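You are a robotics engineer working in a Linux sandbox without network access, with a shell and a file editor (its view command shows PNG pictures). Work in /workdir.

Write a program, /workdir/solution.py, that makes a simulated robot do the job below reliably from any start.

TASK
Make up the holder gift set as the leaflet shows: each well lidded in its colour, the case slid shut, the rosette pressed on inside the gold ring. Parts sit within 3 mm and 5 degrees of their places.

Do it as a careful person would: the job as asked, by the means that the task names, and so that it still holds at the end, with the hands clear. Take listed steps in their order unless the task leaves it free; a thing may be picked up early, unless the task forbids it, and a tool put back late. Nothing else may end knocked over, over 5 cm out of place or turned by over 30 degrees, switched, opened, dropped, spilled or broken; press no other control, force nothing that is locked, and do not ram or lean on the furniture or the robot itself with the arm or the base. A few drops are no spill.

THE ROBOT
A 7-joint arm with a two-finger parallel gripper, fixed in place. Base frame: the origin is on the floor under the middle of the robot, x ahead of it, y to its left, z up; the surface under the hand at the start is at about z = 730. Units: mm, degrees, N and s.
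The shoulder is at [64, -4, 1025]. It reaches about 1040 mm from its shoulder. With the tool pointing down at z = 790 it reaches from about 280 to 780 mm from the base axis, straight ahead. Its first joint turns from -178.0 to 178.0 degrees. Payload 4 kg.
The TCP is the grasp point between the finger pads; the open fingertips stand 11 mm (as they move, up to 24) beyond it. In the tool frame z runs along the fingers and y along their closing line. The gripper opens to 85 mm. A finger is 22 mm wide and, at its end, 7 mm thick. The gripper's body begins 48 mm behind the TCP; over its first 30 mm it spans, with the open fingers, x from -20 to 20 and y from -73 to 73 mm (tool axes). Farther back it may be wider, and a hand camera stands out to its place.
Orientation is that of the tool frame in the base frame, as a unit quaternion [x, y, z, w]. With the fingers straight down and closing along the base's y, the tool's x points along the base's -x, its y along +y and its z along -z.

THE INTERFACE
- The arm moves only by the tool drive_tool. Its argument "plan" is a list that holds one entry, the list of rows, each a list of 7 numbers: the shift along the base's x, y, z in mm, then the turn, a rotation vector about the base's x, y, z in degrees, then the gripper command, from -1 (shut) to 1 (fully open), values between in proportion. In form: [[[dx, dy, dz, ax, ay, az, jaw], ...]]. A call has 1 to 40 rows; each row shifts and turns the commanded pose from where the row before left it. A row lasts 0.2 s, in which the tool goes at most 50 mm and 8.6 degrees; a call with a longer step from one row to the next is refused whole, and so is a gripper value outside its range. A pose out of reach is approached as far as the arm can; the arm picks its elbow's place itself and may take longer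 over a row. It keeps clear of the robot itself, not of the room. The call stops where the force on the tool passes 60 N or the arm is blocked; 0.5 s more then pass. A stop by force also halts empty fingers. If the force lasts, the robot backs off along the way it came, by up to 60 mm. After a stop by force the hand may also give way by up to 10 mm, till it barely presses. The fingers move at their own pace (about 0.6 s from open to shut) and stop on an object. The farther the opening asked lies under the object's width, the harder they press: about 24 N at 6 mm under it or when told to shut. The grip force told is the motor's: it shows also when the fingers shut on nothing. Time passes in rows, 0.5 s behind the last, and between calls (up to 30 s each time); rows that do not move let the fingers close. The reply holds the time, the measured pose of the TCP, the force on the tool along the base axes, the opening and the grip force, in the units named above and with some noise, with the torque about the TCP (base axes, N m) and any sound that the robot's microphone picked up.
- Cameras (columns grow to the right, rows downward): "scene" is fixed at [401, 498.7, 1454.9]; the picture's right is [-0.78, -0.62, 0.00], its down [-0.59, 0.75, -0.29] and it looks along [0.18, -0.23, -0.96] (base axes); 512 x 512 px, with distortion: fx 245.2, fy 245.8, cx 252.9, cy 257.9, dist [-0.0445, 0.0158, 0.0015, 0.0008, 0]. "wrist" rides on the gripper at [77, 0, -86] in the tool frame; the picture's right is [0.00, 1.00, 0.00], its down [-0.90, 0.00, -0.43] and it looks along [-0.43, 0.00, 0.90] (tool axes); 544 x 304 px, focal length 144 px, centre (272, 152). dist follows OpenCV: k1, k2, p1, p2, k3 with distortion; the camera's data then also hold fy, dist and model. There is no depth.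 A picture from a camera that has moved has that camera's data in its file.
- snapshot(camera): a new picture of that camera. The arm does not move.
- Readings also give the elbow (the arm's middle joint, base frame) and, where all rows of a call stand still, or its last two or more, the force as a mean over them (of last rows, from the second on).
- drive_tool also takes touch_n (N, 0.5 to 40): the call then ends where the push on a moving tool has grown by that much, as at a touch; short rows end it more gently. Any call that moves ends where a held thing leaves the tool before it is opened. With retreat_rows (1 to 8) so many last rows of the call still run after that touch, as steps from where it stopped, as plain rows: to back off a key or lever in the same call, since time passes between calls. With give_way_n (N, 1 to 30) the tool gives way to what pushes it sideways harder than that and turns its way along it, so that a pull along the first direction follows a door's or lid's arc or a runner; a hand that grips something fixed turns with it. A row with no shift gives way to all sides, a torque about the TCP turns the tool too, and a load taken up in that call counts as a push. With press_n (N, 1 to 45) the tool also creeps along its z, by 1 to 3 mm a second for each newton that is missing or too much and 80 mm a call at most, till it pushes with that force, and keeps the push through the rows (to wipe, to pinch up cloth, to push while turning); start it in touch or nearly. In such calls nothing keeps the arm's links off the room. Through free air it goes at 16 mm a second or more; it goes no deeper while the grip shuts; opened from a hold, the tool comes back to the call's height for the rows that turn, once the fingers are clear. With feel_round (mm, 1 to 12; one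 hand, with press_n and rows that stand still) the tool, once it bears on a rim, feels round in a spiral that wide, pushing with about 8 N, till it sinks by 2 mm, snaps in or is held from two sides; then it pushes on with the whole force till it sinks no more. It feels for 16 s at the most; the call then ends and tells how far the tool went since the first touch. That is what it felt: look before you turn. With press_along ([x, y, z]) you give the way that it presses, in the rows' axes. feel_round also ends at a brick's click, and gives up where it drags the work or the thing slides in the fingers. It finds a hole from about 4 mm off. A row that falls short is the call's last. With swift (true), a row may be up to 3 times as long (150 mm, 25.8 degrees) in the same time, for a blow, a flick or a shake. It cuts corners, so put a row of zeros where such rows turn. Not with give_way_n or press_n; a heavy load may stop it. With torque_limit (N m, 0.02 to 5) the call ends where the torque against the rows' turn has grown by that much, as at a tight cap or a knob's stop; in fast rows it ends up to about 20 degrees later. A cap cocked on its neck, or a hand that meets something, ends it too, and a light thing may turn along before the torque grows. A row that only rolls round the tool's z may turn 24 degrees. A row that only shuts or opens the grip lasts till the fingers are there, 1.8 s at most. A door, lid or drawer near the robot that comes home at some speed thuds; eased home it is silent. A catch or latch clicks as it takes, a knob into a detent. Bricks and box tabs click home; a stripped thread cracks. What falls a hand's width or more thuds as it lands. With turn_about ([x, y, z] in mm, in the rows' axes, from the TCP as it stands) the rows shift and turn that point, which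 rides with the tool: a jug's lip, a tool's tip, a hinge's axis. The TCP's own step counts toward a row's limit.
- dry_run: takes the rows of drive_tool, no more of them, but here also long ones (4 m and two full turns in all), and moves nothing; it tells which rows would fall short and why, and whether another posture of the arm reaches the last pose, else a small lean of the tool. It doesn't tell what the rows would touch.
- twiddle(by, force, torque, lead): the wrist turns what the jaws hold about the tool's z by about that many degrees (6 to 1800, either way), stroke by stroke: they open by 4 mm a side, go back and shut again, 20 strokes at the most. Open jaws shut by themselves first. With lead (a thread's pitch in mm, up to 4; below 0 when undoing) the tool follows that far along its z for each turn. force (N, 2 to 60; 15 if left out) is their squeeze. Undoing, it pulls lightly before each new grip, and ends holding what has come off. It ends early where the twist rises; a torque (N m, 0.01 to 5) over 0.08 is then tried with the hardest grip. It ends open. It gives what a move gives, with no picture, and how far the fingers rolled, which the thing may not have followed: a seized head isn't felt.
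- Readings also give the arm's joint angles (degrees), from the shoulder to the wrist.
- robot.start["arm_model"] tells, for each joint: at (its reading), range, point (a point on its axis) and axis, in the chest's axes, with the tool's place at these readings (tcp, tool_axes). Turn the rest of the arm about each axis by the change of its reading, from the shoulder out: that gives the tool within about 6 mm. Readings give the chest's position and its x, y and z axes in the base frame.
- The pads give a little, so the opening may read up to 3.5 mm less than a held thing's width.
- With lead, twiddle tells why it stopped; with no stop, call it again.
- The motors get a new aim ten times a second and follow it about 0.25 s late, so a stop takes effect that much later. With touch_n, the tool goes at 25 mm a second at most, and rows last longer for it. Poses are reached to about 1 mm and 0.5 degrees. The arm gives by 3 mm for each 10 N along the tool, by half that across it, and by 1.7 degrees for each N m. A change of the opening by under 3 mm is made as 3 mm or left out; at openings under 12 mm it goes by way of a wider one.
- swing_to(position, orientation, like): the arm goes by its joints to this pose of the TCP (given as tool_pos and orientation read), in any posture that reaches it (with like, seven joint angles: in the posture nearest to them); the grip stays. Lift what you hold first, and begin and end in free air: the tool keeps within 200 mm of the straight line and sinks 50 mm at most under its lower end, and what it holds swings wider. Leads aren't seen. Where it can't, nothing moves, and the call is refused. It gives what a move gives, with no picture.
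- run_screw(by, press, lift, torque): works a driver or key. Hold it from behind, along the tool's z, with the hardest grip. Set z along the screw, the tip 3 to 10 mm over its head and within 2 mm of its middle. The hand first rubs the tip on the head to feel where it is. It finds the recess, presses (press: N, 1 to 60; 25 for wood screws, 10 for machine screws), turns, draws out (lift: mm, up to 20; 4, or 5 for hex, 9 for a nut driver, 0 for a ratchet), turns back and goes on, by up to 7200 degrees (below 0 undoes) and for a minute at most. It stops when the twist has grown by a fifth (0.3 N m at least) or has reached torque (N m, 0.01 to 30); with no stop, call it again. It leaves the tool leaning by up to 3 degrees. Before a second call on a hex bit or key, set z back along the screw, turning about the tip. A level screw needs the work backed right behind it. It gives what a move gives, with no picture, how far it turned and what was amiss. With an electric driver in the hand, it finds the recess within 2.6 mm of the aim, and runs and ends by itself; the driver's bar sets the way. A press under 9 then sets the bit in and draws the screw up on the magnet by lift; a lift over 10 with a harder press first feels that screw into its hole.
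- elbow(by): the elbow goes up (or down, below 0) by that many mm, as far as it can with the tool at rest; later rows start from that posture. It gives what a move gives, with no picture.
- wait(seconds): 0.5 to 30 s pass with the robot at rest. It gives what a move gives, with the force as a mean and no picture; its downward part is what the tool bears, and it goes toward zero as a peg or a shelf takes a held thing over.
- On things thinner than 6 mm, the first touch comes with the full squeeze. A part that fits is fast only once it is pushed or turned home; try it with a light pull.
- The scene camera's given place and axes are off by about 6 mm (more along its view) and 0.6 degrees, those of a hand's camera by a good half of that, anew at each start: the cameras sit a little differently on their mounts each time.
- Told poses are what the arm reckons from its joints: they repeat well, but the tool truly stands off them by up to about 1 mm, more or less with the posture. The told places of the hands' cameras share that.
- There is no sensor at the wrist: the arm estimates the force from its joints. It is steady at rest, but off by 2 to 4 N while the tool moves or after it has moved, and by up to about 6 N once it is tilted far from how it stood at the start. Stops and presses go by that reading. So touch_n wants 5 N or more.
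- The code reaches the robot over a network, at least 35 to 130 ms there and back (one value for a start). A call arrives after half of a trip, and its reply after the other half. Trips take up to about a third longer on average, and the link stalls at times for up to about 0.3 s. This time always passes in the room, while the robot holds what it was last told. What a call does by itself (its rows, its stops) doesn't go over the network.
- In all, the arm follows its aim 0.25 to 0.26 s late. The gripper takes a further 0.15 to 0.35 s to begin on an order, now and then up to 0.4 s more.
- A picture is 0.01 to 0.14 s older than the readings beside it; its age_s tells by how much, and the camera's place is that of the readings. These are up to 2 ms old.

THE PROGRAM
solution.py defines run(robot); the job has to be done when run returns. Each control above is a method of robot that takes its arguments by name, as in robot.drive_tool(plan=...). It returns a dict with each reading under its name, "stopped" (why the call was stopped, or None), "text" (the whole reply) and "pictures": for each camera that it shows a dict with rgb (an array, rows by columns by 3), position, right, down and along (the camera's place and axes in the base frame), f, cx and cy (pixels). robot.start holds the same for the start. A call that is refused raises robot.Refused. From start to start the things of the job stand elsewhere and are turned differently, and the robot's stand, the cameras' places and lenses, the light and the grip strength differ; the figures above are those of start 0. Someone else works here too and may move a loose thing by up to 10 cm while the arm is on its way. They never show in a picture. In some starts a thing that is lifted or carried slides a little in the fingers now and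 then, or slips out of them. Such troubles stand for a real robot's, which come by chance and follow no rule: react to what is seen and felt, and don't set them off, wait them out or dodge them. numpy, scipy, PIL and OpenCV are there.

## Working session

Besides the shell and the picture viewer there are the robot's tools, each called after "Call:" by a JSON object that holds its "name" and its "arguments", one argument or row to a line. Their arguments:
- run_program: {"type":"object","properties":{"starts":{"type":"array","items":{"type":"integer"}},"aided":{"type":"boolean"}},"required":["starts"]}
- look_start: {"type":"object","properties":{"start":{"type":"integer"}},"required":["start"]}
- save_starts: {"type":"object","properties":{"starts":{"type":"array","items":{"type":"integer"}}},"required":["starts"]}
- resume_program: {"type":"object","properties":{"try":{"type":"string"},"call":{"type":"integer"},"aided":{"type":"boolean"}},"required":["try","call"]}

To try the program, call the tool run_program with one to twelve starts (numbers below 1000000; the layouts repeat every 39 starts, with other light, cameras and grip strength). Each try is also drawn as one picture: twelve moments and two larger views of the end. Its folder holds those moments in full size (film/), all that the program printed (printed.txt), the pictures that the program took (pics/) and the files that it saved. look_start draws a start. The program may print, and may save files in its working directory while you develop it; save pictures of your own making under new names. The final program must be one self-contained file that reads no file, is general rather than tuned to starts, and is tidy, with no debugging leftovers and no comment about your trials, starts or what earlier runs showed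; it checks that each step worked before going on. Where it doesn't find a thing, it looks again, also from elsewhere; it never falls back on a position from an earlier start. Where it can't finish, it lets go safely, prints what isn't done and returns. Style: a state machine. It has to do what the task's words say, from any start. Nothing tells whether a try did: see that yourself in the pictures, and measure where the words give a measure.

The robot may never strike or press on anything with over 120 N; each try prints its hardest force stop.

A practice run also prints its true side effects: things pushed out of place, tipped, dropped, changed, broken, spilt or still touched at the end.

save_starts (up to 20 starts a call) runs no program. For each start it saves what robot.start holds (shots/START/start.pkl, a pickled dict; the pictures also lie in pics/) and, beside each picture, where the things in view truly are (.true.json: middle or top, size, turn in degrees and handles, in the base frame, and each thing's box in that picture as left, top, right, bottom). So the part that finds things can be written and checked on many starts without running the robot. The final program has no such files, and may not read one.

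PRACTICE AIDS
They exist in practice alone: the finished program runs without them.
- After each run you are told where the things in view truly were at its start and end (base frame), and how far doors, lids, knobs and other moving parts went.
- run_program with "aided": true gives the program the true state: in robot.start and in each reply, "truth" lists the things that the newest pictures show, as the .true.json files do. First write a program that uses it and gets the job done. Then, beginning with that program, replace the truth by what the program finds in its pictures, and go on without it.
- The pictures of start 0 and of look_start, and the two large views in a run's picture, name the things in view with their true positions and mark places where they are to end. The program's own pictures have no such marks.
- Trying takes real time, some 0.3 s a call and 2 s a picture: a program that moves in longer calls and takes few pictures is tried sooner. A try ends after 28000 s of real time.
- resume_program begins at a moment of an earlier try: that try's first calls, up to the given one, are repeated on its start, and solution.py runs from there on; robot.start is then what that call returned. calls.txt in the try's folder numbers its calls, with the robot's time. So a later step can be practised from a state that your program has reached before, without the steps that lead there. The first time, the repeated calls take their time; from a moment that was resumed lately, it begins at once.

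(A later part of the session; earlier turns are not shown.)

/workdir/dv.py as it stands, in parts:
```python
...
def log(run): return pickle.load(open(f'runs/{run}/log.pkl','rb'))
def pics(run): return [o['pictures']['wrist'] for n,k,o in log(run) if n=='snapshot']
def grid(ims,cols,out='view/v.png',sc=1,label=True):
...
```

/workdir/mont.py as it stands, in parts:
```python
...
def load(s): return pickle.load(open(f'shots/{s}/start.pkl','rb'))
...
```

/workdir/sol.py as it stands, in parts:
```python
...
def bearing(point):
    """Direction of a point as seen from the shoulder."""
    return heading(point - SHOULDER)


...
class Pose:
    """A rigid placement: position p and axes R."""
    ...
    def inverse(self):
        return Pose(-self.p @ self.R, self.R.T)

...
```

```bash
cd /workdir; ls; cat build.py; cat src/*.py
```

```text
build.py
cols.py
dev.py
dv.py
exp1.py
fit1.pkl
fit1.py
fit2.pkl
fit2.py
geo.py
leaf.py
lib0.py
mont.py
pics
runs
shots
sol.py
solution.py
src
start0
view
vw.py
import sys,glob
parts=[open(f).read() for f in sorted(glob.glob('src/*.py'))]
extra=[open(f).read() for f in sys.argv[1:]]
open('solution.py','w').write(''.join(parts+extra))
open('sol.py','w').write(''.join(parts))
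"""Make up the holder gift set: blocks into the case, a lid on each well, cover slid shut, rosette on.

The program is a state machine (see Job).  Everything is located with the hand camera, by fitting
edge models of the parts to its pictures.  Units: mm, degrees, N.
"""
import itertools

import cv2
import numpy as np
from scipy.optimize import least_squares
from scipy.spatial.transform import Rotation

X, Y, Z = np.eye(3)

# Robot
SHOULDER = np.array([60.0, 0.0, 1025.0])
WRIST_TO_TCP = 309.5
REACH = 716.0                 # wrist centre from the shoulder, with the elbow still bent
INNER_RADIUS = 330.0          # paths keep this far from the first joint's axis
MAX_ROLL = 150.0              # of the hand from the arm's heading, to stay within the last joint's range
CAMERA_AT = np.array([77.0, 0.0, -87.5])
FULL_OPENING = 85.0
TABLE = 730.0


# ---------------------------------------------------------------- geometry

def wrap(angle, period=360.0):
    return (angle + period / 2) % period - period / 2


def turn(vector):
    return Rotation.from_rotvec(np.asarray(vector, float), degrees=True).as_matrix()


def turn_of(matrix):
    return Rotation.from_matrix(matrix).as_rotvec(degrees=True)


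def heading(vector):
    return float(np.degrees(np.arctan2(vector[1], vector[0])))


def bearing(point):
    """Direction of a point as seen from the shoulder."""
    return heading(point - SHOULDER)


def gap(a, b):
    """Level distance between two points."""
    return float(np.linalg.norm((a - b)[:2]))


class Pose:
    """A rigid placement: position p and axes R."""

    def __init__(self, p=(0, 0, 0), R=np.eye(3)):
        self.p = np.array(p, float)
        self.R = np.array(R, float)

    def __matmul__(self, other):
        return Pose(self(other.p), self.R @ other.R)

    def __call__(self, points):
        return np.asarray(points, float) @ self.R.T + self.p

    def inverse(self):
        return Pose(-self.p @ self.R, self.R.T)

    def shifted(self, shift):
        return Pose(self.p + shift, self.R)

    def nudged(self, step):
        """Shifted by step[:3] and turned by step[3:], both in the pose's own axes."""
        return self @ Pose(step[:3], turn(step[3:6]))

    @property
    def yaw(self):
        return heading(self.R[:, 0])

    @property
    def tilt(self):
        return float(np.degrees(np.arccos(np.clip(self.R[2, 2], -1, 1))))

    def levelled(self, z=None):
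        return flat(self.p[0], self.p[1], self.p[2] if z is None else z, self.yaw)


def flat(x, y, z, yaw=0.0):
    return Pose((x, y, z), turn(Z * yaw))


def hand_axes(yaw, pitch=0.0, lean=0.0):
    """Fingers down, camera on the side `yaw`; pitch tips the fingers that way, lean tips them along the jaws."""
    return turn(Z * yaw) @ turn(Y * -pitch) @ turn(X * (180 + lean))


def stretch(hand):
    """Distance of the wrist centre from the shoulder."""
    return float(np.linalg.norm(hand(Z * -WRIST_TO_TCP) - SHOULDER))


def roll_of(hand):
    return wrap(hand.yaw - bearing(hand.p))


def within_reach(hand):
    """The pose, drawn level toward the shoulder as far as the arm's length demands."""
    arm = hand(Z * -WRIST_TO_TCP) - SHOULDER
    level = np.hypot(arm[0], arm[1])
    excess = level - np.sqrt((REACH + 4) ** 2 - arm[2] ** 2)
    return hand.shifted(-max(excess, 0) / level * arm * (1, 1, 0))


# ---------------------------------------------------------------- arm

class Arm:
    """Moves the hand and keeps track of the pose that it was told."""

    def __init__(self, robot):
        self.robot = robot
        self.reply = robot.start
        self.aim = self.pose
        self.jaw = 1.0

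    @property
    def pose(self):
        return Pose(self.reply["tool_pos"], Rotation.from_quat(self.reply["orientation"]).as_matrix())

    @property
    def opening(self):
        return self.reply["gripper_width"]

    @property
    def force(self):
        return np.array(self.reply["wrist_force"])

    def follow(self, poses, **options):
        """One row to each pose.  False if the arm was stopped or fell short."""
        for first in range(0, len(poses), 40):
            rows = []
            for pose in poses[first:first + 40]:
                rows.append([*map(float, pose.p - self.aim.p), *map(float, turn_of(pose.R @ self.aim.R.T)), self.jaw])
                self.aim = pose
            self.reply = self.robot.drive_tool(plan=[rows], **options)
            off = np.linalg.norm(self.pose.p - self.aim.p) > 9 or np.linalg.norm(turn_of(self.pose.R @ self.aim.R.T)) > 4
            if self.reply["stopped"] or off:
                self.aim = self.pose
                return False
        return True

    @staticmethod
    def path(start, goal, step, spin):
        """Poses from start to goal.  The hand rolls the way that its last joint allows."""
        def tipping(pose):
            axis = np.cross(-Z, pose.R[:, 2])
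            return axis / max(np.linalg.norm(axis), 1e-9) * (180 - pose.tilt)

        tips = [tipping(pose) for pose in (start, goal)]
        yaws = [heading((turn(-tip) @ pose.R)[:, 0]) for tip, pose in zip(tips, (start, goal))]
        yaws = [bearing(pose.p) + wrap(yaw - bearing(pose.p)) for yaw, pose in zip(yaws, (start, goal))]
        inner = min(INNER_RADIUS, gap(start.p, SHOULDER), gap(goal.p, SHOULDER))
        span = np.linalg.norm(goal.p - start.p)
        sweep = abs(yaws[1] - yaws[0]) + np.linalg.norm(tips[1] - tips[0])
        count = int(np.ceil(max(span / step, sweep / spin, 1)))
        shares = np.cumsum([0.35] + [1] * count + [0.35]) if count > 2 else np.arange(1.0, count + 1)
        poses = []
        for share in shares / shares[-1]:
            p = start.p + share * (goal.p - start.p)
            if span > 100:
                p[:2] = SHOULDER[:2] + (p - SHOULDER)[:2] * max(1, inner / gap(p, SHOULDER))
            tip, yaw = tips[0] + share * (tips[1] - tips[0]), yaws[0] + share * (yaws[1] - yaws[0])
            poses.append(Pose(p, turn(tip) @ hand_axes(yaw)))
        return poses

    def move(self, *goals, step=38.0, spin=8.0, **options):
        poses, start = [], self.aim
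        for goal in goals:
            poses += self.path(start, goal, step, spin)
            start = goal
        return self.follow(poses, **options)

    def set_jaws(self, opening):
        """The opening that the next rows ask for."""
        self.jaw = float(np.clip(2 * opening / FULL_OPENING - 1, -1, 1))

    def grip(self, opening):
        self.set_jaws(opening)
        self.follow([self.aim] * 3)

    def unwind(self, goal):
        """Go to a pose with the elbow up and the last joint in the middle of its range."""
        posture = [bearing(goal.p), 25.0, 0.0, 85.0, 0.0, 70.0, 0.0]
        try:
            self.reply = self.robot.swing_to(position=goal.p.tolist(), like=posture,
                                             orientation=Rotation.from_matrix(goal.R).as_quat().tolist())
            self.aim = self.pose if self.reply["stopped"] else goal
        except self.robot.Refused:
            self.move(goal)
```

```bash
cd /workdir; cat geo.py dv.py dev.py exp1.py fit2.py
```

```text
import numpy as np, cv2, pickle
from scipy.spatial.transform import Rotation as Rot
from scipy.optimize import least_squares
U=np.array([1,-1,0])/2**.5; V=np.array([1,1,0])/2**.5; Z=np.array([0,0,1.])
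class View:
    def __init__(s,p):
        s.rgb=p['rgb']; s.img=p['rgb'].astype(np.float32); s.pos=np.array(p['position'],float)
        s.R=Rot.from_matrix(np.array([p['right'],p['down'],p['along']],float).T).as_matrix(); s.f=p['f']; s.c=np.array([p['cx'],p['cy']])
    def pose(s,cal): return s.pos+s.R@cal[:3], s.R@Rot.from_rotvec(cal[3:6],degrees=True).as_matrix()
    def project(s,P,cal):
        o,R=s.pose(cal); q=(P-o)@R; d=np.maximum(q[...,2:],1e-3)
        return q[...,:2]/d*s.f*(1+(cal[6]/100 if len(cal)>6 else 0))+s.c-0.5
def getview(run,n): return View(pickle.load(open(f'runs/{run}/{n}.pkl','rb'))['pictures']['wrist'])
def ortho(v,o,ex,ey,xr,yr,res,cal=np.zeros(7),grid=10,gamma=0.7):
    xs=np.arange(xr[0],xr[1],res); ys=np.arange(yr[1],yr[0],-res)
    P=np.array(o)+xs[None,:,None]*ex+ys[:,None,None]*ey
    uv=v.project(P,cal).astype(np.float32)
    im=cv2.remap(v.rgb,uv[...,0],uv[...,1],cv2.INTER_CUBIC)
    im=(255*(im/255.)**gamma).astype(np.uint8)
    if grid:
        for x in np.arange(np.ceil(xr[0]/grid)*grid,xr[1],grid):
            for y in np.arange(np.ceil(yr[0]/grid)*grid,yr[1],grid):
                cv2.circle(im,(int(round((x-xr[0])/res)),int(round((yr[1]-y)/res))),2 if (x==0 or y==0) else 1,(0,0,255) if (x%50 or y%50) else (0,255,255),-1)
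    return im

WARM=(1,0,-1); RED=(1,-1,0); GB=(0,1,-1); LUM=(.4,.4,.2); NOTRED=(-.3,1,-.3)
class Model:
    def __init__(s): s.P=[];s.T=[];s.N=[];s.F=[];s.tag=[];s.boxes=[]
    def line(s,a,b,inward,feat,n,tag='',trim=2.5):
        a=np.array(a,float);b=np.array(b,float);L=np.linalg.norm(b-a);t=(b-a)/L
        for k in np.linspace(trim,L-trim,n): s.P.append(a+t*k);s.T.append(t);s.N.append(inward);s.F.append(feat);s.tag.append(tag)
    def ring(s,c,r,sign,feat,n,tag='',r2=None,rot=0):
        r2=r if r2 is None else r2; Rz=Rot.from_euler('z',rot,degrees=True).as_matrix()
        for a in np.arange(n)*2*np.pi/n:
            t=np.array([-r*np.sin(a),r2*np.cos(a),0]);t=Rz@t/np.linalg.norm(t)
            s.P.append(np.array(c)+Rz@np.array([r*np.cos(a),r2*np.sin(a),0]));s.T.append(t);s.N.append(sign*np.cross(Z,t));s.F.append(feat);s.tag.append(tag)
    def done(s):
        for k in 'PTNF': setattr(s,k,np.array(getattr(s,k),float))
        s.tag=np.array(s.tag); return s
def hidden(o,P,boxes):
    h=np.zeros(len(P),bool); d=o-P; d[np.abs(d)<1e-9]=1e-9
    for lo,hi in boxes:
        a=(np.array(lo)-P)/d;b=(np.array(hi)-P)/d
        h|=np.maximum(np.minimum(a,b).max(1),0)<np.minimum(np.maximum(a,b).min(1),1)
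    return h
def pose_of(x): return np.array(x[:3]),Rot.from_euler('ZYX',x[3:6],degrees=True).as_matrix()
def measure(v,cal,m,x,reach,thr=6):
    p,R=pose_of(x);P=m.P@R.T+p;o,Rc=v.pose(cal)
    uv=v.project(P,cal);t=v.project(P+m.T@R.T*.3,cal)-uv;t/=np.linalg.norm(t,axis=1)[:,None]+1e-9
    n=np.c_[-t[:,1],t[:,0]];k=((v.project(P+m.N@R.T*.3,cal)-uv)*n).sum(1);n*=np.sign(k)[:,None]
    ok=((P-o)@Rc[:,2]>20)&(uv[:,0]>4)&(uv[:,0]<540)&(uv[:,1]>4)&(uv[:,1]<300)&~hidden((o-p)@R,m.P,m.boxes)&(np.abs(k)>.3*.15)
    ol=(o-p)@R;facing=((ol-m.P)*m.N).sum(1)>0
    ok&=~((m.tag=='ptop')&facing)&~((m.tag=='pbot')&~facing)
    s=np.arange(-reach-2,reach+2.01,.5)
    pr=0
    for a in (-1,0,1):
        g=(uv[:,None]+s[None,:,None]*n[:,None]+a*t[:,None]).astype(np.float32)
        pr=pr+cv2.remap(v.img,g[...,0],g[...,1],cv2.INTER_CUBIC,borderMode=cv2.BORDER_REPLICATE)/3
    inside=pr
    pr=(pr*m.F[:,None]).sum(2)
    g=pr[:,4:]-pr[:,:-4]+pr[:,3:-1]-pr[:,1:-3];g/=3;s=s[2:-2]
    pk=(g[:,1:-1]>=g[:,:-2])&(g[:,1:-1]>g[:,2:])
    sc=np.where(pk,g[:,1:-1]*np.exp(-.5*(s[1:-1]/(reach*.8))**2),-1);i=sc.argmax(1)+1;r=np.arange(len(i))
    a,b,c=g[r,i-1],g[r,i],g[r,i+1]
    off=s[i]+.25*(a-c)/np.minimum(a-2*b+c,-1e-6)
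    vis=ok.copy()
    ok&=(sc.max(1)>0)&(b>thr)
    return np.where(ok)[0],(uv+off[:,None]*n)[ok],n[ok],b[ok]
def joint(views,objs,dims,free,cal,freecal=True,reaches=(6,4,3,2,2),wob=0.3):
    """objs: list of [modelfn, x, freeidx, view indexes]"""
    dims=dict(dims);cal=np.array(cal,float);W=np.zeros((len(views),3))
    for reach in reaches:
        ms={o[0]:o[0](dims) for o in objs}
        obs=[(k,j,*measure(views[j],cal+np.r_[W[j],0,0,0,0],ms[o[0]],o[1],reach)) for k,o in enumerate(objs) for j in o[3]]
        cache={}
        def unpack(z):
            d=dict(dims);d.update(zip(free,z[:len(free)]));i=len(free);c=cal.copy()
            if freecal: c=z[i:i+7];i+=7
            xs=[]
            for o in objs:
                x=np.array(o[1],float);x[o[2]]=z[i:i+len(o[2])];i+=len(o[2]);xs.append(x)
            return d,c,xs,z[i:].reshape(-1,3)
        def res(z,split=False):
            d,c,xs,w=unpack(z);key=tuple(z[:len(free)])
            if key not in cache: cache[key]={f:f(d) for f in ms}
            out=[]
            for k,j,idx,uv,n,b in obs:
                p,R=pose_of(xs[k]);P=cache[key][objs[k][0]].P[idx]@R.T+p
                out.append(((views[j].project(P,c+np.r_[w[j],0,0,0,0])-uv)*n).sum(1))
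            if split: return out
            return np.concatenate(out+[w.ravel()/wob*.5,[c[6]*2],c[:3]/3*.5,c[3:6]/.4*.5,np.array([d[k]-dims[k] for k in free])*.02])
        z0=np.r_[[dims[k] for k in free],cal if freecal else [],np.concatenate([np.array(o[1],float)[o[2]] for o in objs]),W.ravel()]
        r=least_squares(res,z0,loss='cauchy',f_scale=reach*.15,max_nfev=12,x_scale='jac')
        dims,cal,xs,W=unpack(r.x)
        for o,x in zip(objs,xs): o[1]=x
    out=res(r.x,True)
    print('cal',cal.round(2),'mad',np.median(np.abs(np.concatenate(out))).round(3),'W',np.abs(W).max().round(2)); print({k:round(float(dims[k]),2) for k in free})
    for o in objs: print(o[0].__name__,o[1].round(2))
    return dims,cal,obs,out,W
def overlay(v,cal,objs,dims,sc=3,obs=None):
    im=cv2.resize(v.rgb,None,fx=sc,fy=sc,interpolation=cv2.INTER_CUBIC)
    for o in objs:
        m=o[0](dims);p,R=pose_of(o[1]);h=hidden((v.pose(cal)[0]-p)@R,m.P,m.boxes)
        for q in v.project(m.P[~h]@R.T+p,cal):
            if np.abs(q).max()<2000: cv2.circle(im,tuple(((q+.5)*sc-.5).round().astype(int)),1,(0,255,255),-1)
    return im
X=np.array([1.,0,0]);Y=np.array([0,1.,0])
def case(d):
    m=Model();L,Wd,H,t,he=d['cL'],d['cW'],d['cH'],d['ct'],d['che']
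    for s in (-1,1):
        m.line((-L,s*Wd,H),(L,s*Wd,H),-s*Y,WARM,30,'out');m.line((-L+t,s*(Wd-d['cts']),H),(L,s*(Wd-d['cts']),H),s*Y,GB,30,'in')
        m.line((L,s*Wd,H),(L,s*(Wd-t),H),-X,WARM,2,'tip',3)
        m.boxes.append(((-L+.4,min(s*(Wd-.4),s*(Wd-t+.4)),0),(L-.4,max(s*(Wd-.4),s*(Wd-t+.4)),H-.4)))
    m.line((-L,-Wd,H),(-L,Wd,H),X,WARM,20,'endo');m.line((-L+t,-Wd+t,H),(-L+t,Wd-t,H),-X,GB,20,'endi')
    m.line((L,-Wd+t,he),(L,Wd-t,he),-X,WARM,20,'sillo');m.line((L-t,-Wd+t,he),(L-t,Wd-t,he),X,GB,20,'silli')
    m.boxes+=[((-L+.4,-Wd+1,0),(-L+t-.4,Wd-1,H-.4)),((L-t+.4,-Wd+1,0),(L-.4,Wd-1,he-.4))]
    a,b=d['pw'],d['pl']
    for k in (-1,0,1):
        c=k*d['pp']
        for s in (-1,1):
            for z,f,tag in [(d['ph'],NOTRED,'ptop'),(d['pf'],NOTRED,'pbot')]:
                m.line((c+s*a,-b,z),(c+s*a,b,z),-s*X,f,12,tag);m.line((c-a,s*b,z),(c+a,s*b,z),-s*Y,f,6,tag)
    m.done()
    return m
def block(d):
    m=Model();a,b,h=d['ba'],d['bb'],d['bh']
    for s in (-1,1):
        m.line((-a,s*b,h),(a,s*b,h),-s*Y,LUM,14,'side',4);m.line((s*a,-b,h),(s*a,b,h),-s*X,LUM,7,'end',4)
        m.ring((s*d['wp'],0,h),d['wr'],-1,LUM,24,'well')
    return m.done()
def knob_fn(feat):
    def knob(d):
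        m=Model();m.ring((0,0,d['kz']),d['kr'],1,feat,36,'disc');m.ring((0,0,d['kh']),d['kt'],1,LUM,16,'top')
        m.boxes.append(((-7,-7,12),(7,7,d['kh']-.5)))
        return m.done()
    return knob
def lid(d):
    m=Model();a,b=d['la'],d['lb']
    for s in (-1,1):
        m.line((-a+d['lc'],s*b,0),(a,s*b,0),-s*Y,WARM,30,'side')
        m.line((d['hx0'],s*d['hy'],d['hz']),(d['hx1'],s*d['hy'],d['hz']),-s*Y,RED,3,'lipend')
    m.line((-a,-b+5,0),(-a,b-5,0),X,WARM,16,'front')
    m.line((d['hx0'],-d['hy'],d['hz']),(d['hx0'],d['hy'],d['hz']),X,RED,16,'lipin');m.line((d['hx1'],-d['hy'],d['hz']),(d['hx1'],d['hy'],d['hz']),-X,RED,16,'lipout')
    for s in (-1,1):
        for i in range(3):
            for j in range(4):
                c=np.array([d['fx']+s*(d['f0']+i*d['fp']),(j-1.5)*d['fq'],0])
                for k in range(4):
                    an=45+90*k;m.ring(c+d['fr']*np.array([np.cos(np.radians(an)),np.sin(np.radians(an)),0]),d['fa'],-1,WARM,4,'pet',d['fb'],an)
    m.boxes.append(((d['hx0']+.4,-d['hy']+.4,0.3),(d['hx1']-.4,d['hy']-.4,d['hz']-.4)))
    return m.done()
DIMS=dict(cL=122,cW=65,cH=73,ct=9,cts=9,che=64,pw=23.5,pl=47,pp=70,ph=12,pf=6,ba=46,bb=22.5,bh=33,wp=22.5,wr=19,kz=7,kr=21,kh=25.5,kt=6.5,
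 la=117,lb=59.5,lc=6,hx0=107,hx1=117,hy=55,hz=16,fx=0,f0=45,fp=22.5,fq=22.5,fr=6,fa=4.5,fb=2)
import pickle,cv2,numpy as np,glob,json
def log(run): return pickle.load(open(f'runs/{run}/log.pkl','rb'))
def pics(run): return [o['pictures']['wrist'] for n,k,o in log(run) if n=='snapshot']
def grid(ims,cols,out='view/v.png',sc=1,label=True):
    ims=[cv2.resize(i,None,fx=sc,fy=sc,interpolation=cv2.INTER_CUBIC if sc>1 else cv2.INTER_AREA) for i in ims]
    h=max(i.shape[0] for i in ims);w=max(i.shape[1] for i in ims)
    ims=[np.pad(i,((0,h-i.shape[0]),(0,w-i.shape[1]),(0,0))) for i in ims]
    if label:
        for k,i in enumerate(ims): cv2.putText(i,str(label[k] if label is not True else k),(3,16),0,.55,(0,255,255),2)
    while len(ims)%cols: ims.append(ims[0]*0)
    cv2.imwrite(out,np.vstack([np.hstack(ims[i:i+cols]) for i in range(0,len(ims),cols)])[...,::-1])

# ---- dev wrapper
import pickle as _pk
class _Rec:
    def __init__(s, r): s.r=r; s.start=r.start; s.Refused=r.Refused; s.log=[('start',{},r.start)]
    def __getattr__(s, n):
        def f(**kw):
            out=getattr(s.r,n)(**kw); s.log.append((n,kw,out)); return out
        return f
_run=run
def run(robot):
    global REC
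    REC=_Rec(robot)
    try: _run(REC)
    finally: _pk.dump(REC.log,open('log.pkl','wb'))

def overlook(target, yaw, height, pitch=22.0):
    while True:
        R = hand_axes(yaw, pitch)
        sight = R @ np.array([-0.64, 0, 0.77])
        hand = Pose(target - sight * height / -sight[2] - R @ CAMERA_AT, R)
        if stretch(hand) < REACH or pitch > 45: return within_reach(hand)
        pitch += 4

def run(robot):
    a=Arm(robot)
    a.move(within_reach(a.aim.shifted(Z*max(0,1040-a.aim.p[2]))))
    a.unwind(Pose(SHOULDER+turn(Z*35)@[470,0,-25],hand_axes(35,15)))
    r=robot.snapshot(camera='wrist')
    c=[t for t in r['truth'] if t['name'].startswith('pres')][0]
    C=flat(*c['centre'][:2],730,c['yaw'])
    for p,yaw,pitch in [((0,-70,190),0,20),((-30,-60,140),-80,0),((50,-70,150),80,0),((0,-40,125),0,12)]:
        a.move(within_reach(Pose(C(p),hand_axes(C.yaw+90+yaw,pitch)))); robot.snapshot(camera='wrist')
    for x,y in [(-330,120),(-300,-120),(0,-140),(330,-100),(300,80)]:
        ok=a.move(overlook(C((x,y,0)),C.yaw+90,330)); robot.snapshot(camera='wrist')
        if not ok: print(a.reply['text'])
from geo import *
run='006_start13'
d,cal,xc,xl=pickle.load(open('fit1.pkl','rb'))
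names=['c0','c2','c3','c4','c5','c6','c7','c8','l1','l2','p0','p1','p2','p3','p4','p5']
views=[getview(run,n) for n in names]
ix=lambda *n:[names.index(k) for k in n]
kr=knob_fn(RED);kg=knob_fn((-1,1,0))
o=[[block,[264,434,730,52,0,0],[0,1,3],ix('c0','c2','c3','c4','p0','p4','p5')],[block,[386,642,730,79,0,0],[0,1,3],ix('c0','c2')],
[kr,[355,283,730,0,0,0],[0,1],ix('c5','c8','l1','l2','p0','p1','p2','p3')],[kg,[485,211,730,0,0,0],[0,1],ix('c5','c6','c7','c8','l1','l2')],[kr,[753,253,730,0,0,0],[0,1],ix('c0','c4','c6','c7','c8')],[case,xc,[],range(8)]]
d,cal,obs,out,W=joint(views,o,d,['ba','bb','bh','wp','wr','kz','kr','kh','kt'],cal,freecal=False,reaches=(4,3,2,2,1.5))
ims=[overlay(views[i],cal+np.r_[W[i],0,0,0,0],o,d,4)[b:b+450,a:a+900] for i,a,b in ((6,150,100),(11,700,350),(14,700,400),(12,700,300))]
cv2.imwrite('view/v.png',np.vstack([np.hstack(ims[:2]),np.hstack(ims[2:])])[...,::-1])
pickle.dump(d,open('fit2.pkl','wb'))
for s in range(0,40,3):
    st=pickle.load(open(f'shots/{s}/start.pkl','rb'));v=View(st['pictures']['wrist']);R=Rot.from_quat(st['orientation']).as_matrix()
    g=v.img.mean(2)
    print(s,((v.pos-st['tool_pos'])@R).round(1),(R.T@v.R)[:,2].round(3))
ims=[cv2.resize(pickle.load(open(f'shots/{s}/start.pkl','rb'))['pictures']['wrist']['rgb'][165:245,160:384],None,fx=2,fy=2) for s in range(8)]
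for i in ims: i[36]=(255,0,0);i[:,104]=(255,0,0);i[:,344]=(255,0,0)
cv2.imwrite('view/v2.png',np.vstack([np.hstack(ims[:4]),np.hstack(ims[4:])])[...,::-1])
```

```bash
cd /workdir; python3 -c "
from dv import *
grid([p['rgb'] for p in pics('007_start17')],3,'view/v.png',sc=1)
l=log('007_start17')
for t in l[-1][2].get('truth',[]): print(t)
print(l[2][2]['text'])
"; ls runs; ls runs/007_start17
```

```text
{'name': 'waxed holder block', 'centre': [379.0, 486.0, 746.0], 'size': [92.0, 45.0, 33.0], 'yaw': -122.0, 'tilt': 0, 'foot_top_z': [730.0, 763.0]}
{'name': 'waxed holder block', 'centre': [398.0, 243.0, 746.0], 'size': [92.0, 45.0, 33.0], 'yaw': 29.0, 'tilt': 0, 'foot_top_z': [730.0, 763.0]}
{'name': 'waxed holder block', 'centre': [260.0, 328.0, 746.0], 'size': [92.0, 45.0, 33.0], 'yaw': 171.0, 'tilt': 0, 'foot_top_z': [730.0, 763.0]}
{'name': 'knobbed lid', 'centre': [810.0, 14.0, 743.0], 'size': [42.0, 42.0, 26.0], 'yaw': -45.0, 'tilt': 0, 'foot_top_z': [730.0, 755.0]}
{'name': 'knobbed lid', 'centre': [744.0, 61.0, 743.0], 'size': [42.0, 42.0, 26.0], 'yaw': -65.0, 'tilt': 0, 'foot_top_z': [730.0, 755.0]}
{'name': 'knobbed lid', 'centre': [567.0, 21.0, 743.0], 'size': [42.0, 42.0, 26.0], 'yaw': 124.0, 'tilt': 0, 'foot_top_z': [730.0, 755.0]}
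{'name': 'knobbed lid', 'centre': [479.0, 162.0, 743.0], 'size': [42.0, 42.0, 26.0], 'yaw': -66.0, 'tilt': 0, 'foot_top_z': [730.0, 755.0]}
{'name': 'knobbed lid', 'centre': [525.0, 101.0, 743.0], 'size': [42.0, 42.0, 26.0], 'yaw': -32.0, 'tilt': 0, 'foot_top_z': [730.0, 755.0]}
{'name': 'knobbed lid', 'centre': [628.0, 62.0, 743.0], 'size': [42.0, 42.0, 26.0], 'yaw': -40.0, 'tilt': 0, 'foot_top_z': [730.0, 755.0]}
{'name': 'sliding fretwork lid', 'centre': [718.0, -73.0, 752.0], 'size': [234.0, 119.0, 20.0], 'yaw': -45.0, 'tilt': 0, 'foot_top_z': [742.0, 762.0]}
{'name': 'stick-on rosette', 'centre': [408.0, 381.0, 740.0], 'size': [44.0, 44.0, 21.0], 'yaw': -133.0, 'tilt': 0, 'foot_top_z': [730.0, 751.0]}
{'name': 'leaflet', 'centre': [874.0, 393.0, 863.0], 'size': [420.0, 193.0, 265.0], 'yaw': -51.0, 'tilt': 0, 'foot_top_z': [730.0, 995.0]}
{'name': 'presentation case', 'centre': [631.0, 250.0, 766.0], 'size': [244.0, 130.0, 73.0], 'yaw': -45.0, 'tilt': 0, 'foot_top_z': [730.0, 803.0]}
t: 9.4
tool_pos: [445.2, 269.0, 1000.0]
orientation: [0.946, 0.298, 0.123, -0.038]
wrist_force: [0.6, -0.6, -0.3]
moment: [0.16, -0.06, 0.1]
gripper_width: 85.3
grasp_force: 0.0
joint angles: [21.5, 15.6, -16.9, 99.9, 6.6, 50.5, -5.8]
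elbow: [166.0, 35.9, 1431.0]
chest position: [-0.1, -0.1, 1024.8]
chest axes: [[1.0, 0.0, 0.0], [0.0, 1.0, 0.0], [0.0, 0.0, 1.0]]
002_start1
004_start0
005_start0
005_start1
005_start2
005_start7
006_start13
007_start11
007_start17
007_start18
007_start29
007_start33
007_start35
007_start36
007_start4
calls.txt
film
film.png
log.pkl
pics
printed.txt
solution.py
```

View /workdir/view/v.png

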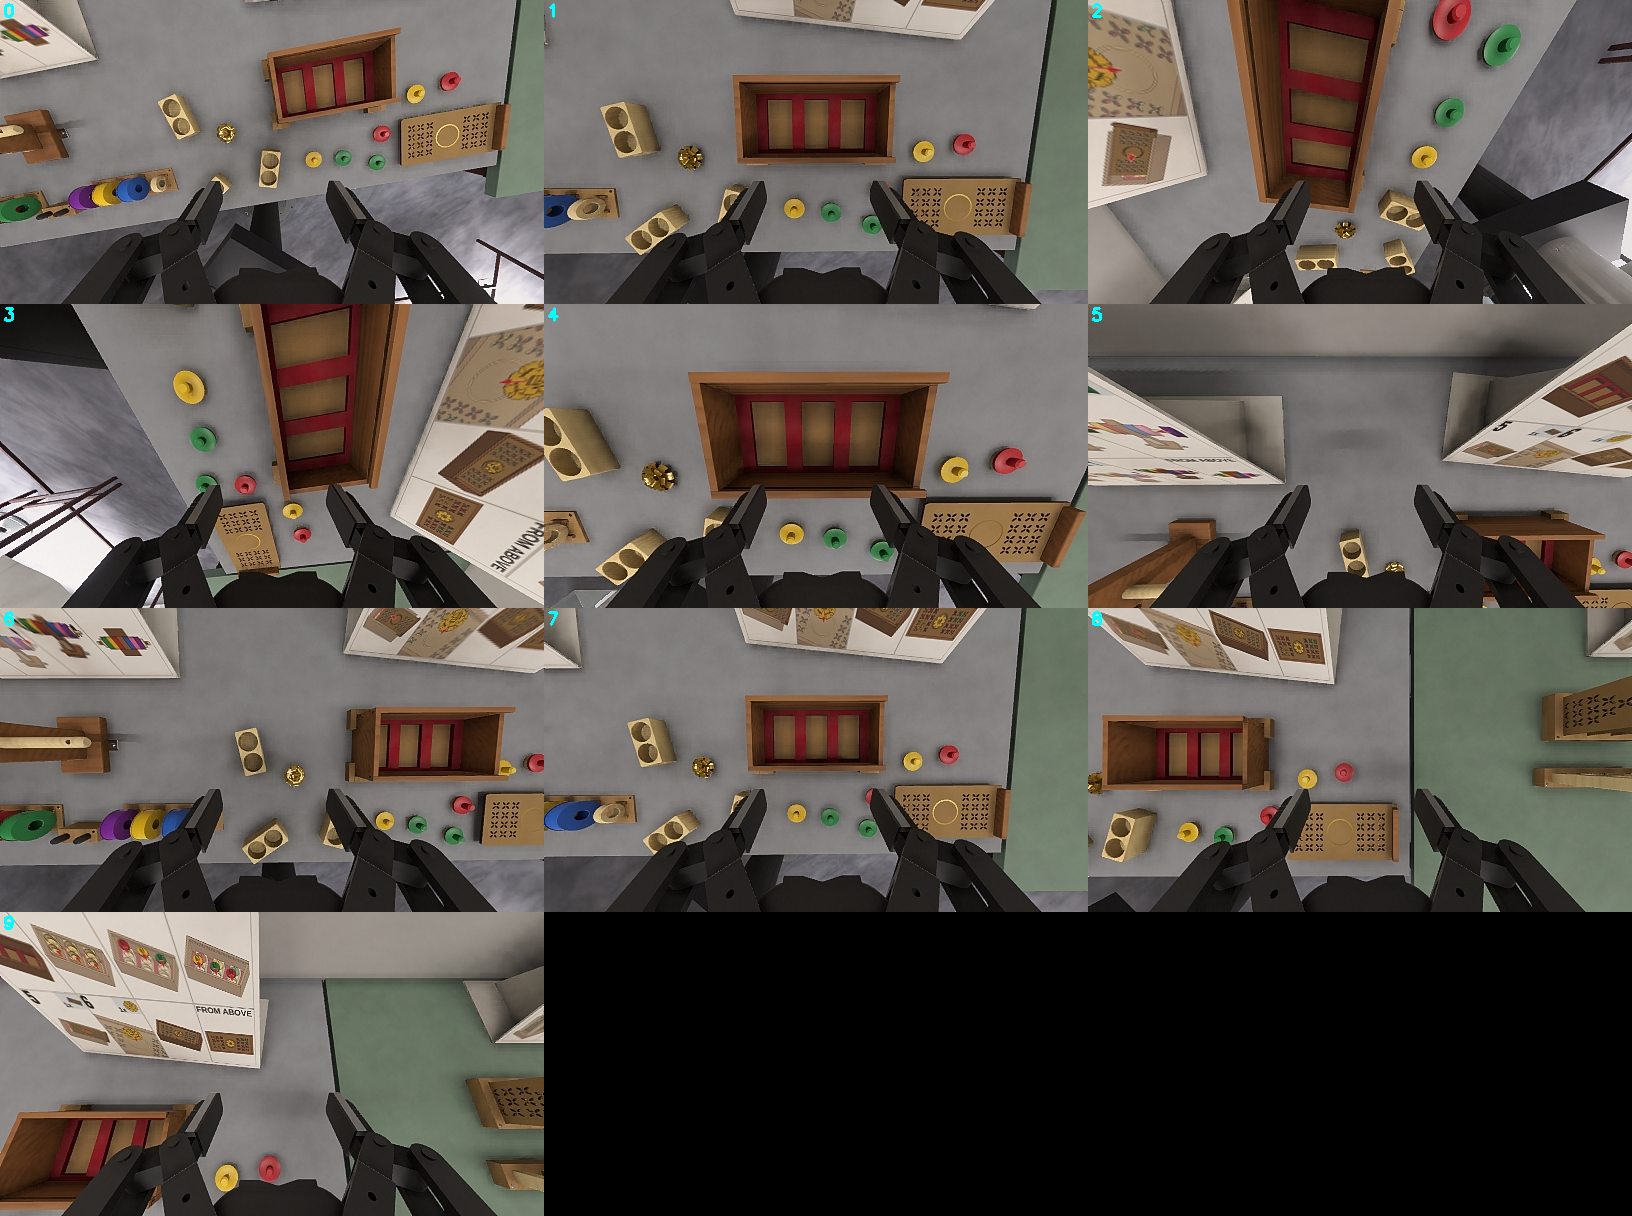

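```bash
cd /workdir; python3 -c "
from sol import *
import pickle
for s in range(0,40,2):
    st=pickle.load(open(f'shots/{s}/start.pkl','rb'));p=st['pictures']['wrist']
    H=Pose(st['tool_pos'],Rotation.from_quat(st['orientation']).as_matrix())
    C=Pose(p['position'],np.array([p['right'],p['down'],p['along']]).T)
    r=H.inverse()@C
    print(s,round(bearing(H.p)),H.p.round(),r.p.round(2),r.R[:,2].round(4),r.R[:,0].round(3),p['f'],p['cx'],p['cy'],p['rgb'].shape)
print(p.keys()); print(st.keys()); print(st['orientation'],st['tool_pos'],p['position'],p['along'])
d=pickle.load(open('fit2.pkl','rb'));print({k:round(float(v),2) for k,v in d.items()})
"
```

```text
0 46 [ 348.  300. 1046.] [ 7.73e+01 -2.00e-02 -8.80e+01] [-0.4293 -0.0012  0.9031] [-0.     1.     0.001] 143.6 272.0 152.0 (304, 544, 3)
2 44 [ 360.  286. 1092.] [ 76.88  -0.25 -88.05] [-4.321e-01 -5.000e-04  9.018e-01] [-0.002  1.    -0.   ] 143.6 272.0 152.0 (304, 544, 3)
4 84 [ 104.  448. 1056.] [ 77.   -0.8 -88. ] [-4.324e-01 -7.000e-04  9.017e-01] [-0.001  1.     0.   ] 143.6 272.0 152.0 (304, 544, 3)
6 25 [ 428.  168. 1016.] [ 77.52   0.14 -88.16] [-4.289e-01  7.000e-04  9.034e-01] [ 0.     1.    -0.001] 143.6 272.0 152.0 (304, 544, 3)
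8 5 [ 459.   31. 1078.] [ 76.9   0.1 -87.3] [-4.322e-01 -3.000e-04  9.017e-01] [-0.001  1.    -0.   ] 143.6 272.0 152.0 (304, 544, 3)
10 30 [ 385.  186. 1095.] [ 76.7    0.58 -87.8 ] [-0.432  -0.0024  0.9019] [-0.002  1.     0.002] 143.6 272.0 152.0 (304, 544, 3)
12 70 [ 197.  370. 1080.] [ 77.5   0.4 -87.5] [-4.299e-01  6.000e-04  9.028e-01] [-0.001  1.    -0.001] 143.6 272.0 152.0 (304, 544, 3)
14 78 [ 151.  435. 1016.] [ 77.5   -0.35 -87.7 ] [-0.4306  0.0011  0.9026] [ 0.001  1.    -0.001] 143.6 272.0 152.0 (304, 544, 3)
16 5 [ 459.   36. 1077.] [ 76.7  -0.7 -87.6] [-0.4305  0.0012  0.9026] [ 0.     1.    -0.001] 143.6 272.0 152.0 (304, 544, 3)
18 58 [ 286.  360. 1031.] [ 76.6    0.68 -88.1 ] [-4.298e-01 -8.000e-04  9.029e-01] [-0.001  1.     0.001] 143.6 272.0 152.0 (304, 544, 3)
20 59 [ 281.  364. 1081.] [ 76.6   -0.72 -87.6 ] [-4.289e-01  1.000e-04  9.034e-01] [-0.001  1.    -0.001] 143.6 272.0 152.0 (304, 544, 3)
22 35 [ 395.  236. 1087.] [ 77.48  -0.15 -88.15] [-4.302e-01  4.000e-04  9.027e-01] [0.001 1.    0.   ] 143.6 272.0 152.0 (304, 544, 3)
24 80 [ 135.  439. 1041.] [ 77.    0.1 -87.5] [-4.308e-01 -9.000e-04  9.025e-01] [0.    1.    0.001] 143.6 272.0 152.0 (304, 544, 3)
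26 36 [ 459.  290. 1068.] [ 76.3   0.  -86.9] [-0.4313  0.0016  0.9023] [ 0.001  1.    -0.001] 143.6 272.0 152.0 (304, 544, 3)
28 58 [ 265.  326. 1080.] [ 77.32   0.23 -87.95] [-4.284e-01  3.000e-04  9.037e-01] [0.001 1.    0.   ] 143.6 272.0 152.0 (304, 544, 3)
30 75 [ 172.  426. 1013.] [ 76.8   0.9 -88.1] [-4.312e-01  2.000e-04  9.022e-01] [0.001 1.    0.   ] 143.6 272.0 152.0 (304, 544, 3)
32 47 [ 319.  275. 1018.] [ 7.65e+01 -5.00e-02 -8.74e+01] [-4.318e-01 -7.000e-04  9.020e-01] [-0.001  1.     0.   ] 143.6 272.0 152.0 (304, 544, 3)
34 69 [ 217.  417. 1089.] [ 76.9  -0.3 -87.4] [-4.299e-01  6.000e-04  9.029e-01] [-0.001  1.    -0.001] 143.6 272.0 152.0 (304, 544, 3)
36 80 [ 141.  437. 1044.] [ 76.42   0.45 -88.15] [-4.298e-01  9.000e-04  9.030e-01] [-0.001  1.    -0.001] 143.6 272.0 152.0 (304, 544, 3)
38 6 [ 458.   43. 1062.] [ 77.4  -0.2 -87.9] [-4.290e-01  9.000e-04  9.033e-01] [ 0.     1.    -0.001] 143.6 272.0 152.0 (304, 544, 3)
dict_keys(['position', 'right', 'down', 'along', 'f', 'cx', 'cy', 'age_s', 'rgb'])
dict_keys(['stopped', 'text', 't', 'tool_pos', 'orientation', 'wrist_force', 'moment', 'gripper_width', 'grasp_force', 'joint angles', 'elbow', 'chest position', 'chest axes', 'pictures', 'arm_model'])
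[0.0, 1.0, 0.0, 0.0] [457.8, 43.2, 1061.9] [ 380.4   43.  1149.8] [ 4.290e-01  9.000e-04 -9.033e-01]
{'cL': 121.92, 'cW': 65.12, 'cH': 73.0, 'ct': 8.94, 'cts': 9.7, 'che': 61.62, 'pw': 23.61, 'pl': 47.38, 'pp': 70.12, 'ph': 12.52, 'pf': 7.46, 'ba': 45.84, 'bb': 22.37, 'bh': 32.59, 'wp': 21.56, 'wr': 19.48, 'kz': 9.38, 'kr': 20.92, 'kh': 25.71, 'kt': 4.93, 'la': 112.57, 'lb': 59.86, 'lc': 6.0, 'hx0': 110.1, 'hx1': 121.68, 'hy': 53.69, 'hz': 15.16, 'fx': -0.14, 'f0': 43.94, 'fp': 22.03, 'fq': 22.0, 'fr': 6.47, 'fa': 3.02, 'fb': 2.04}
```

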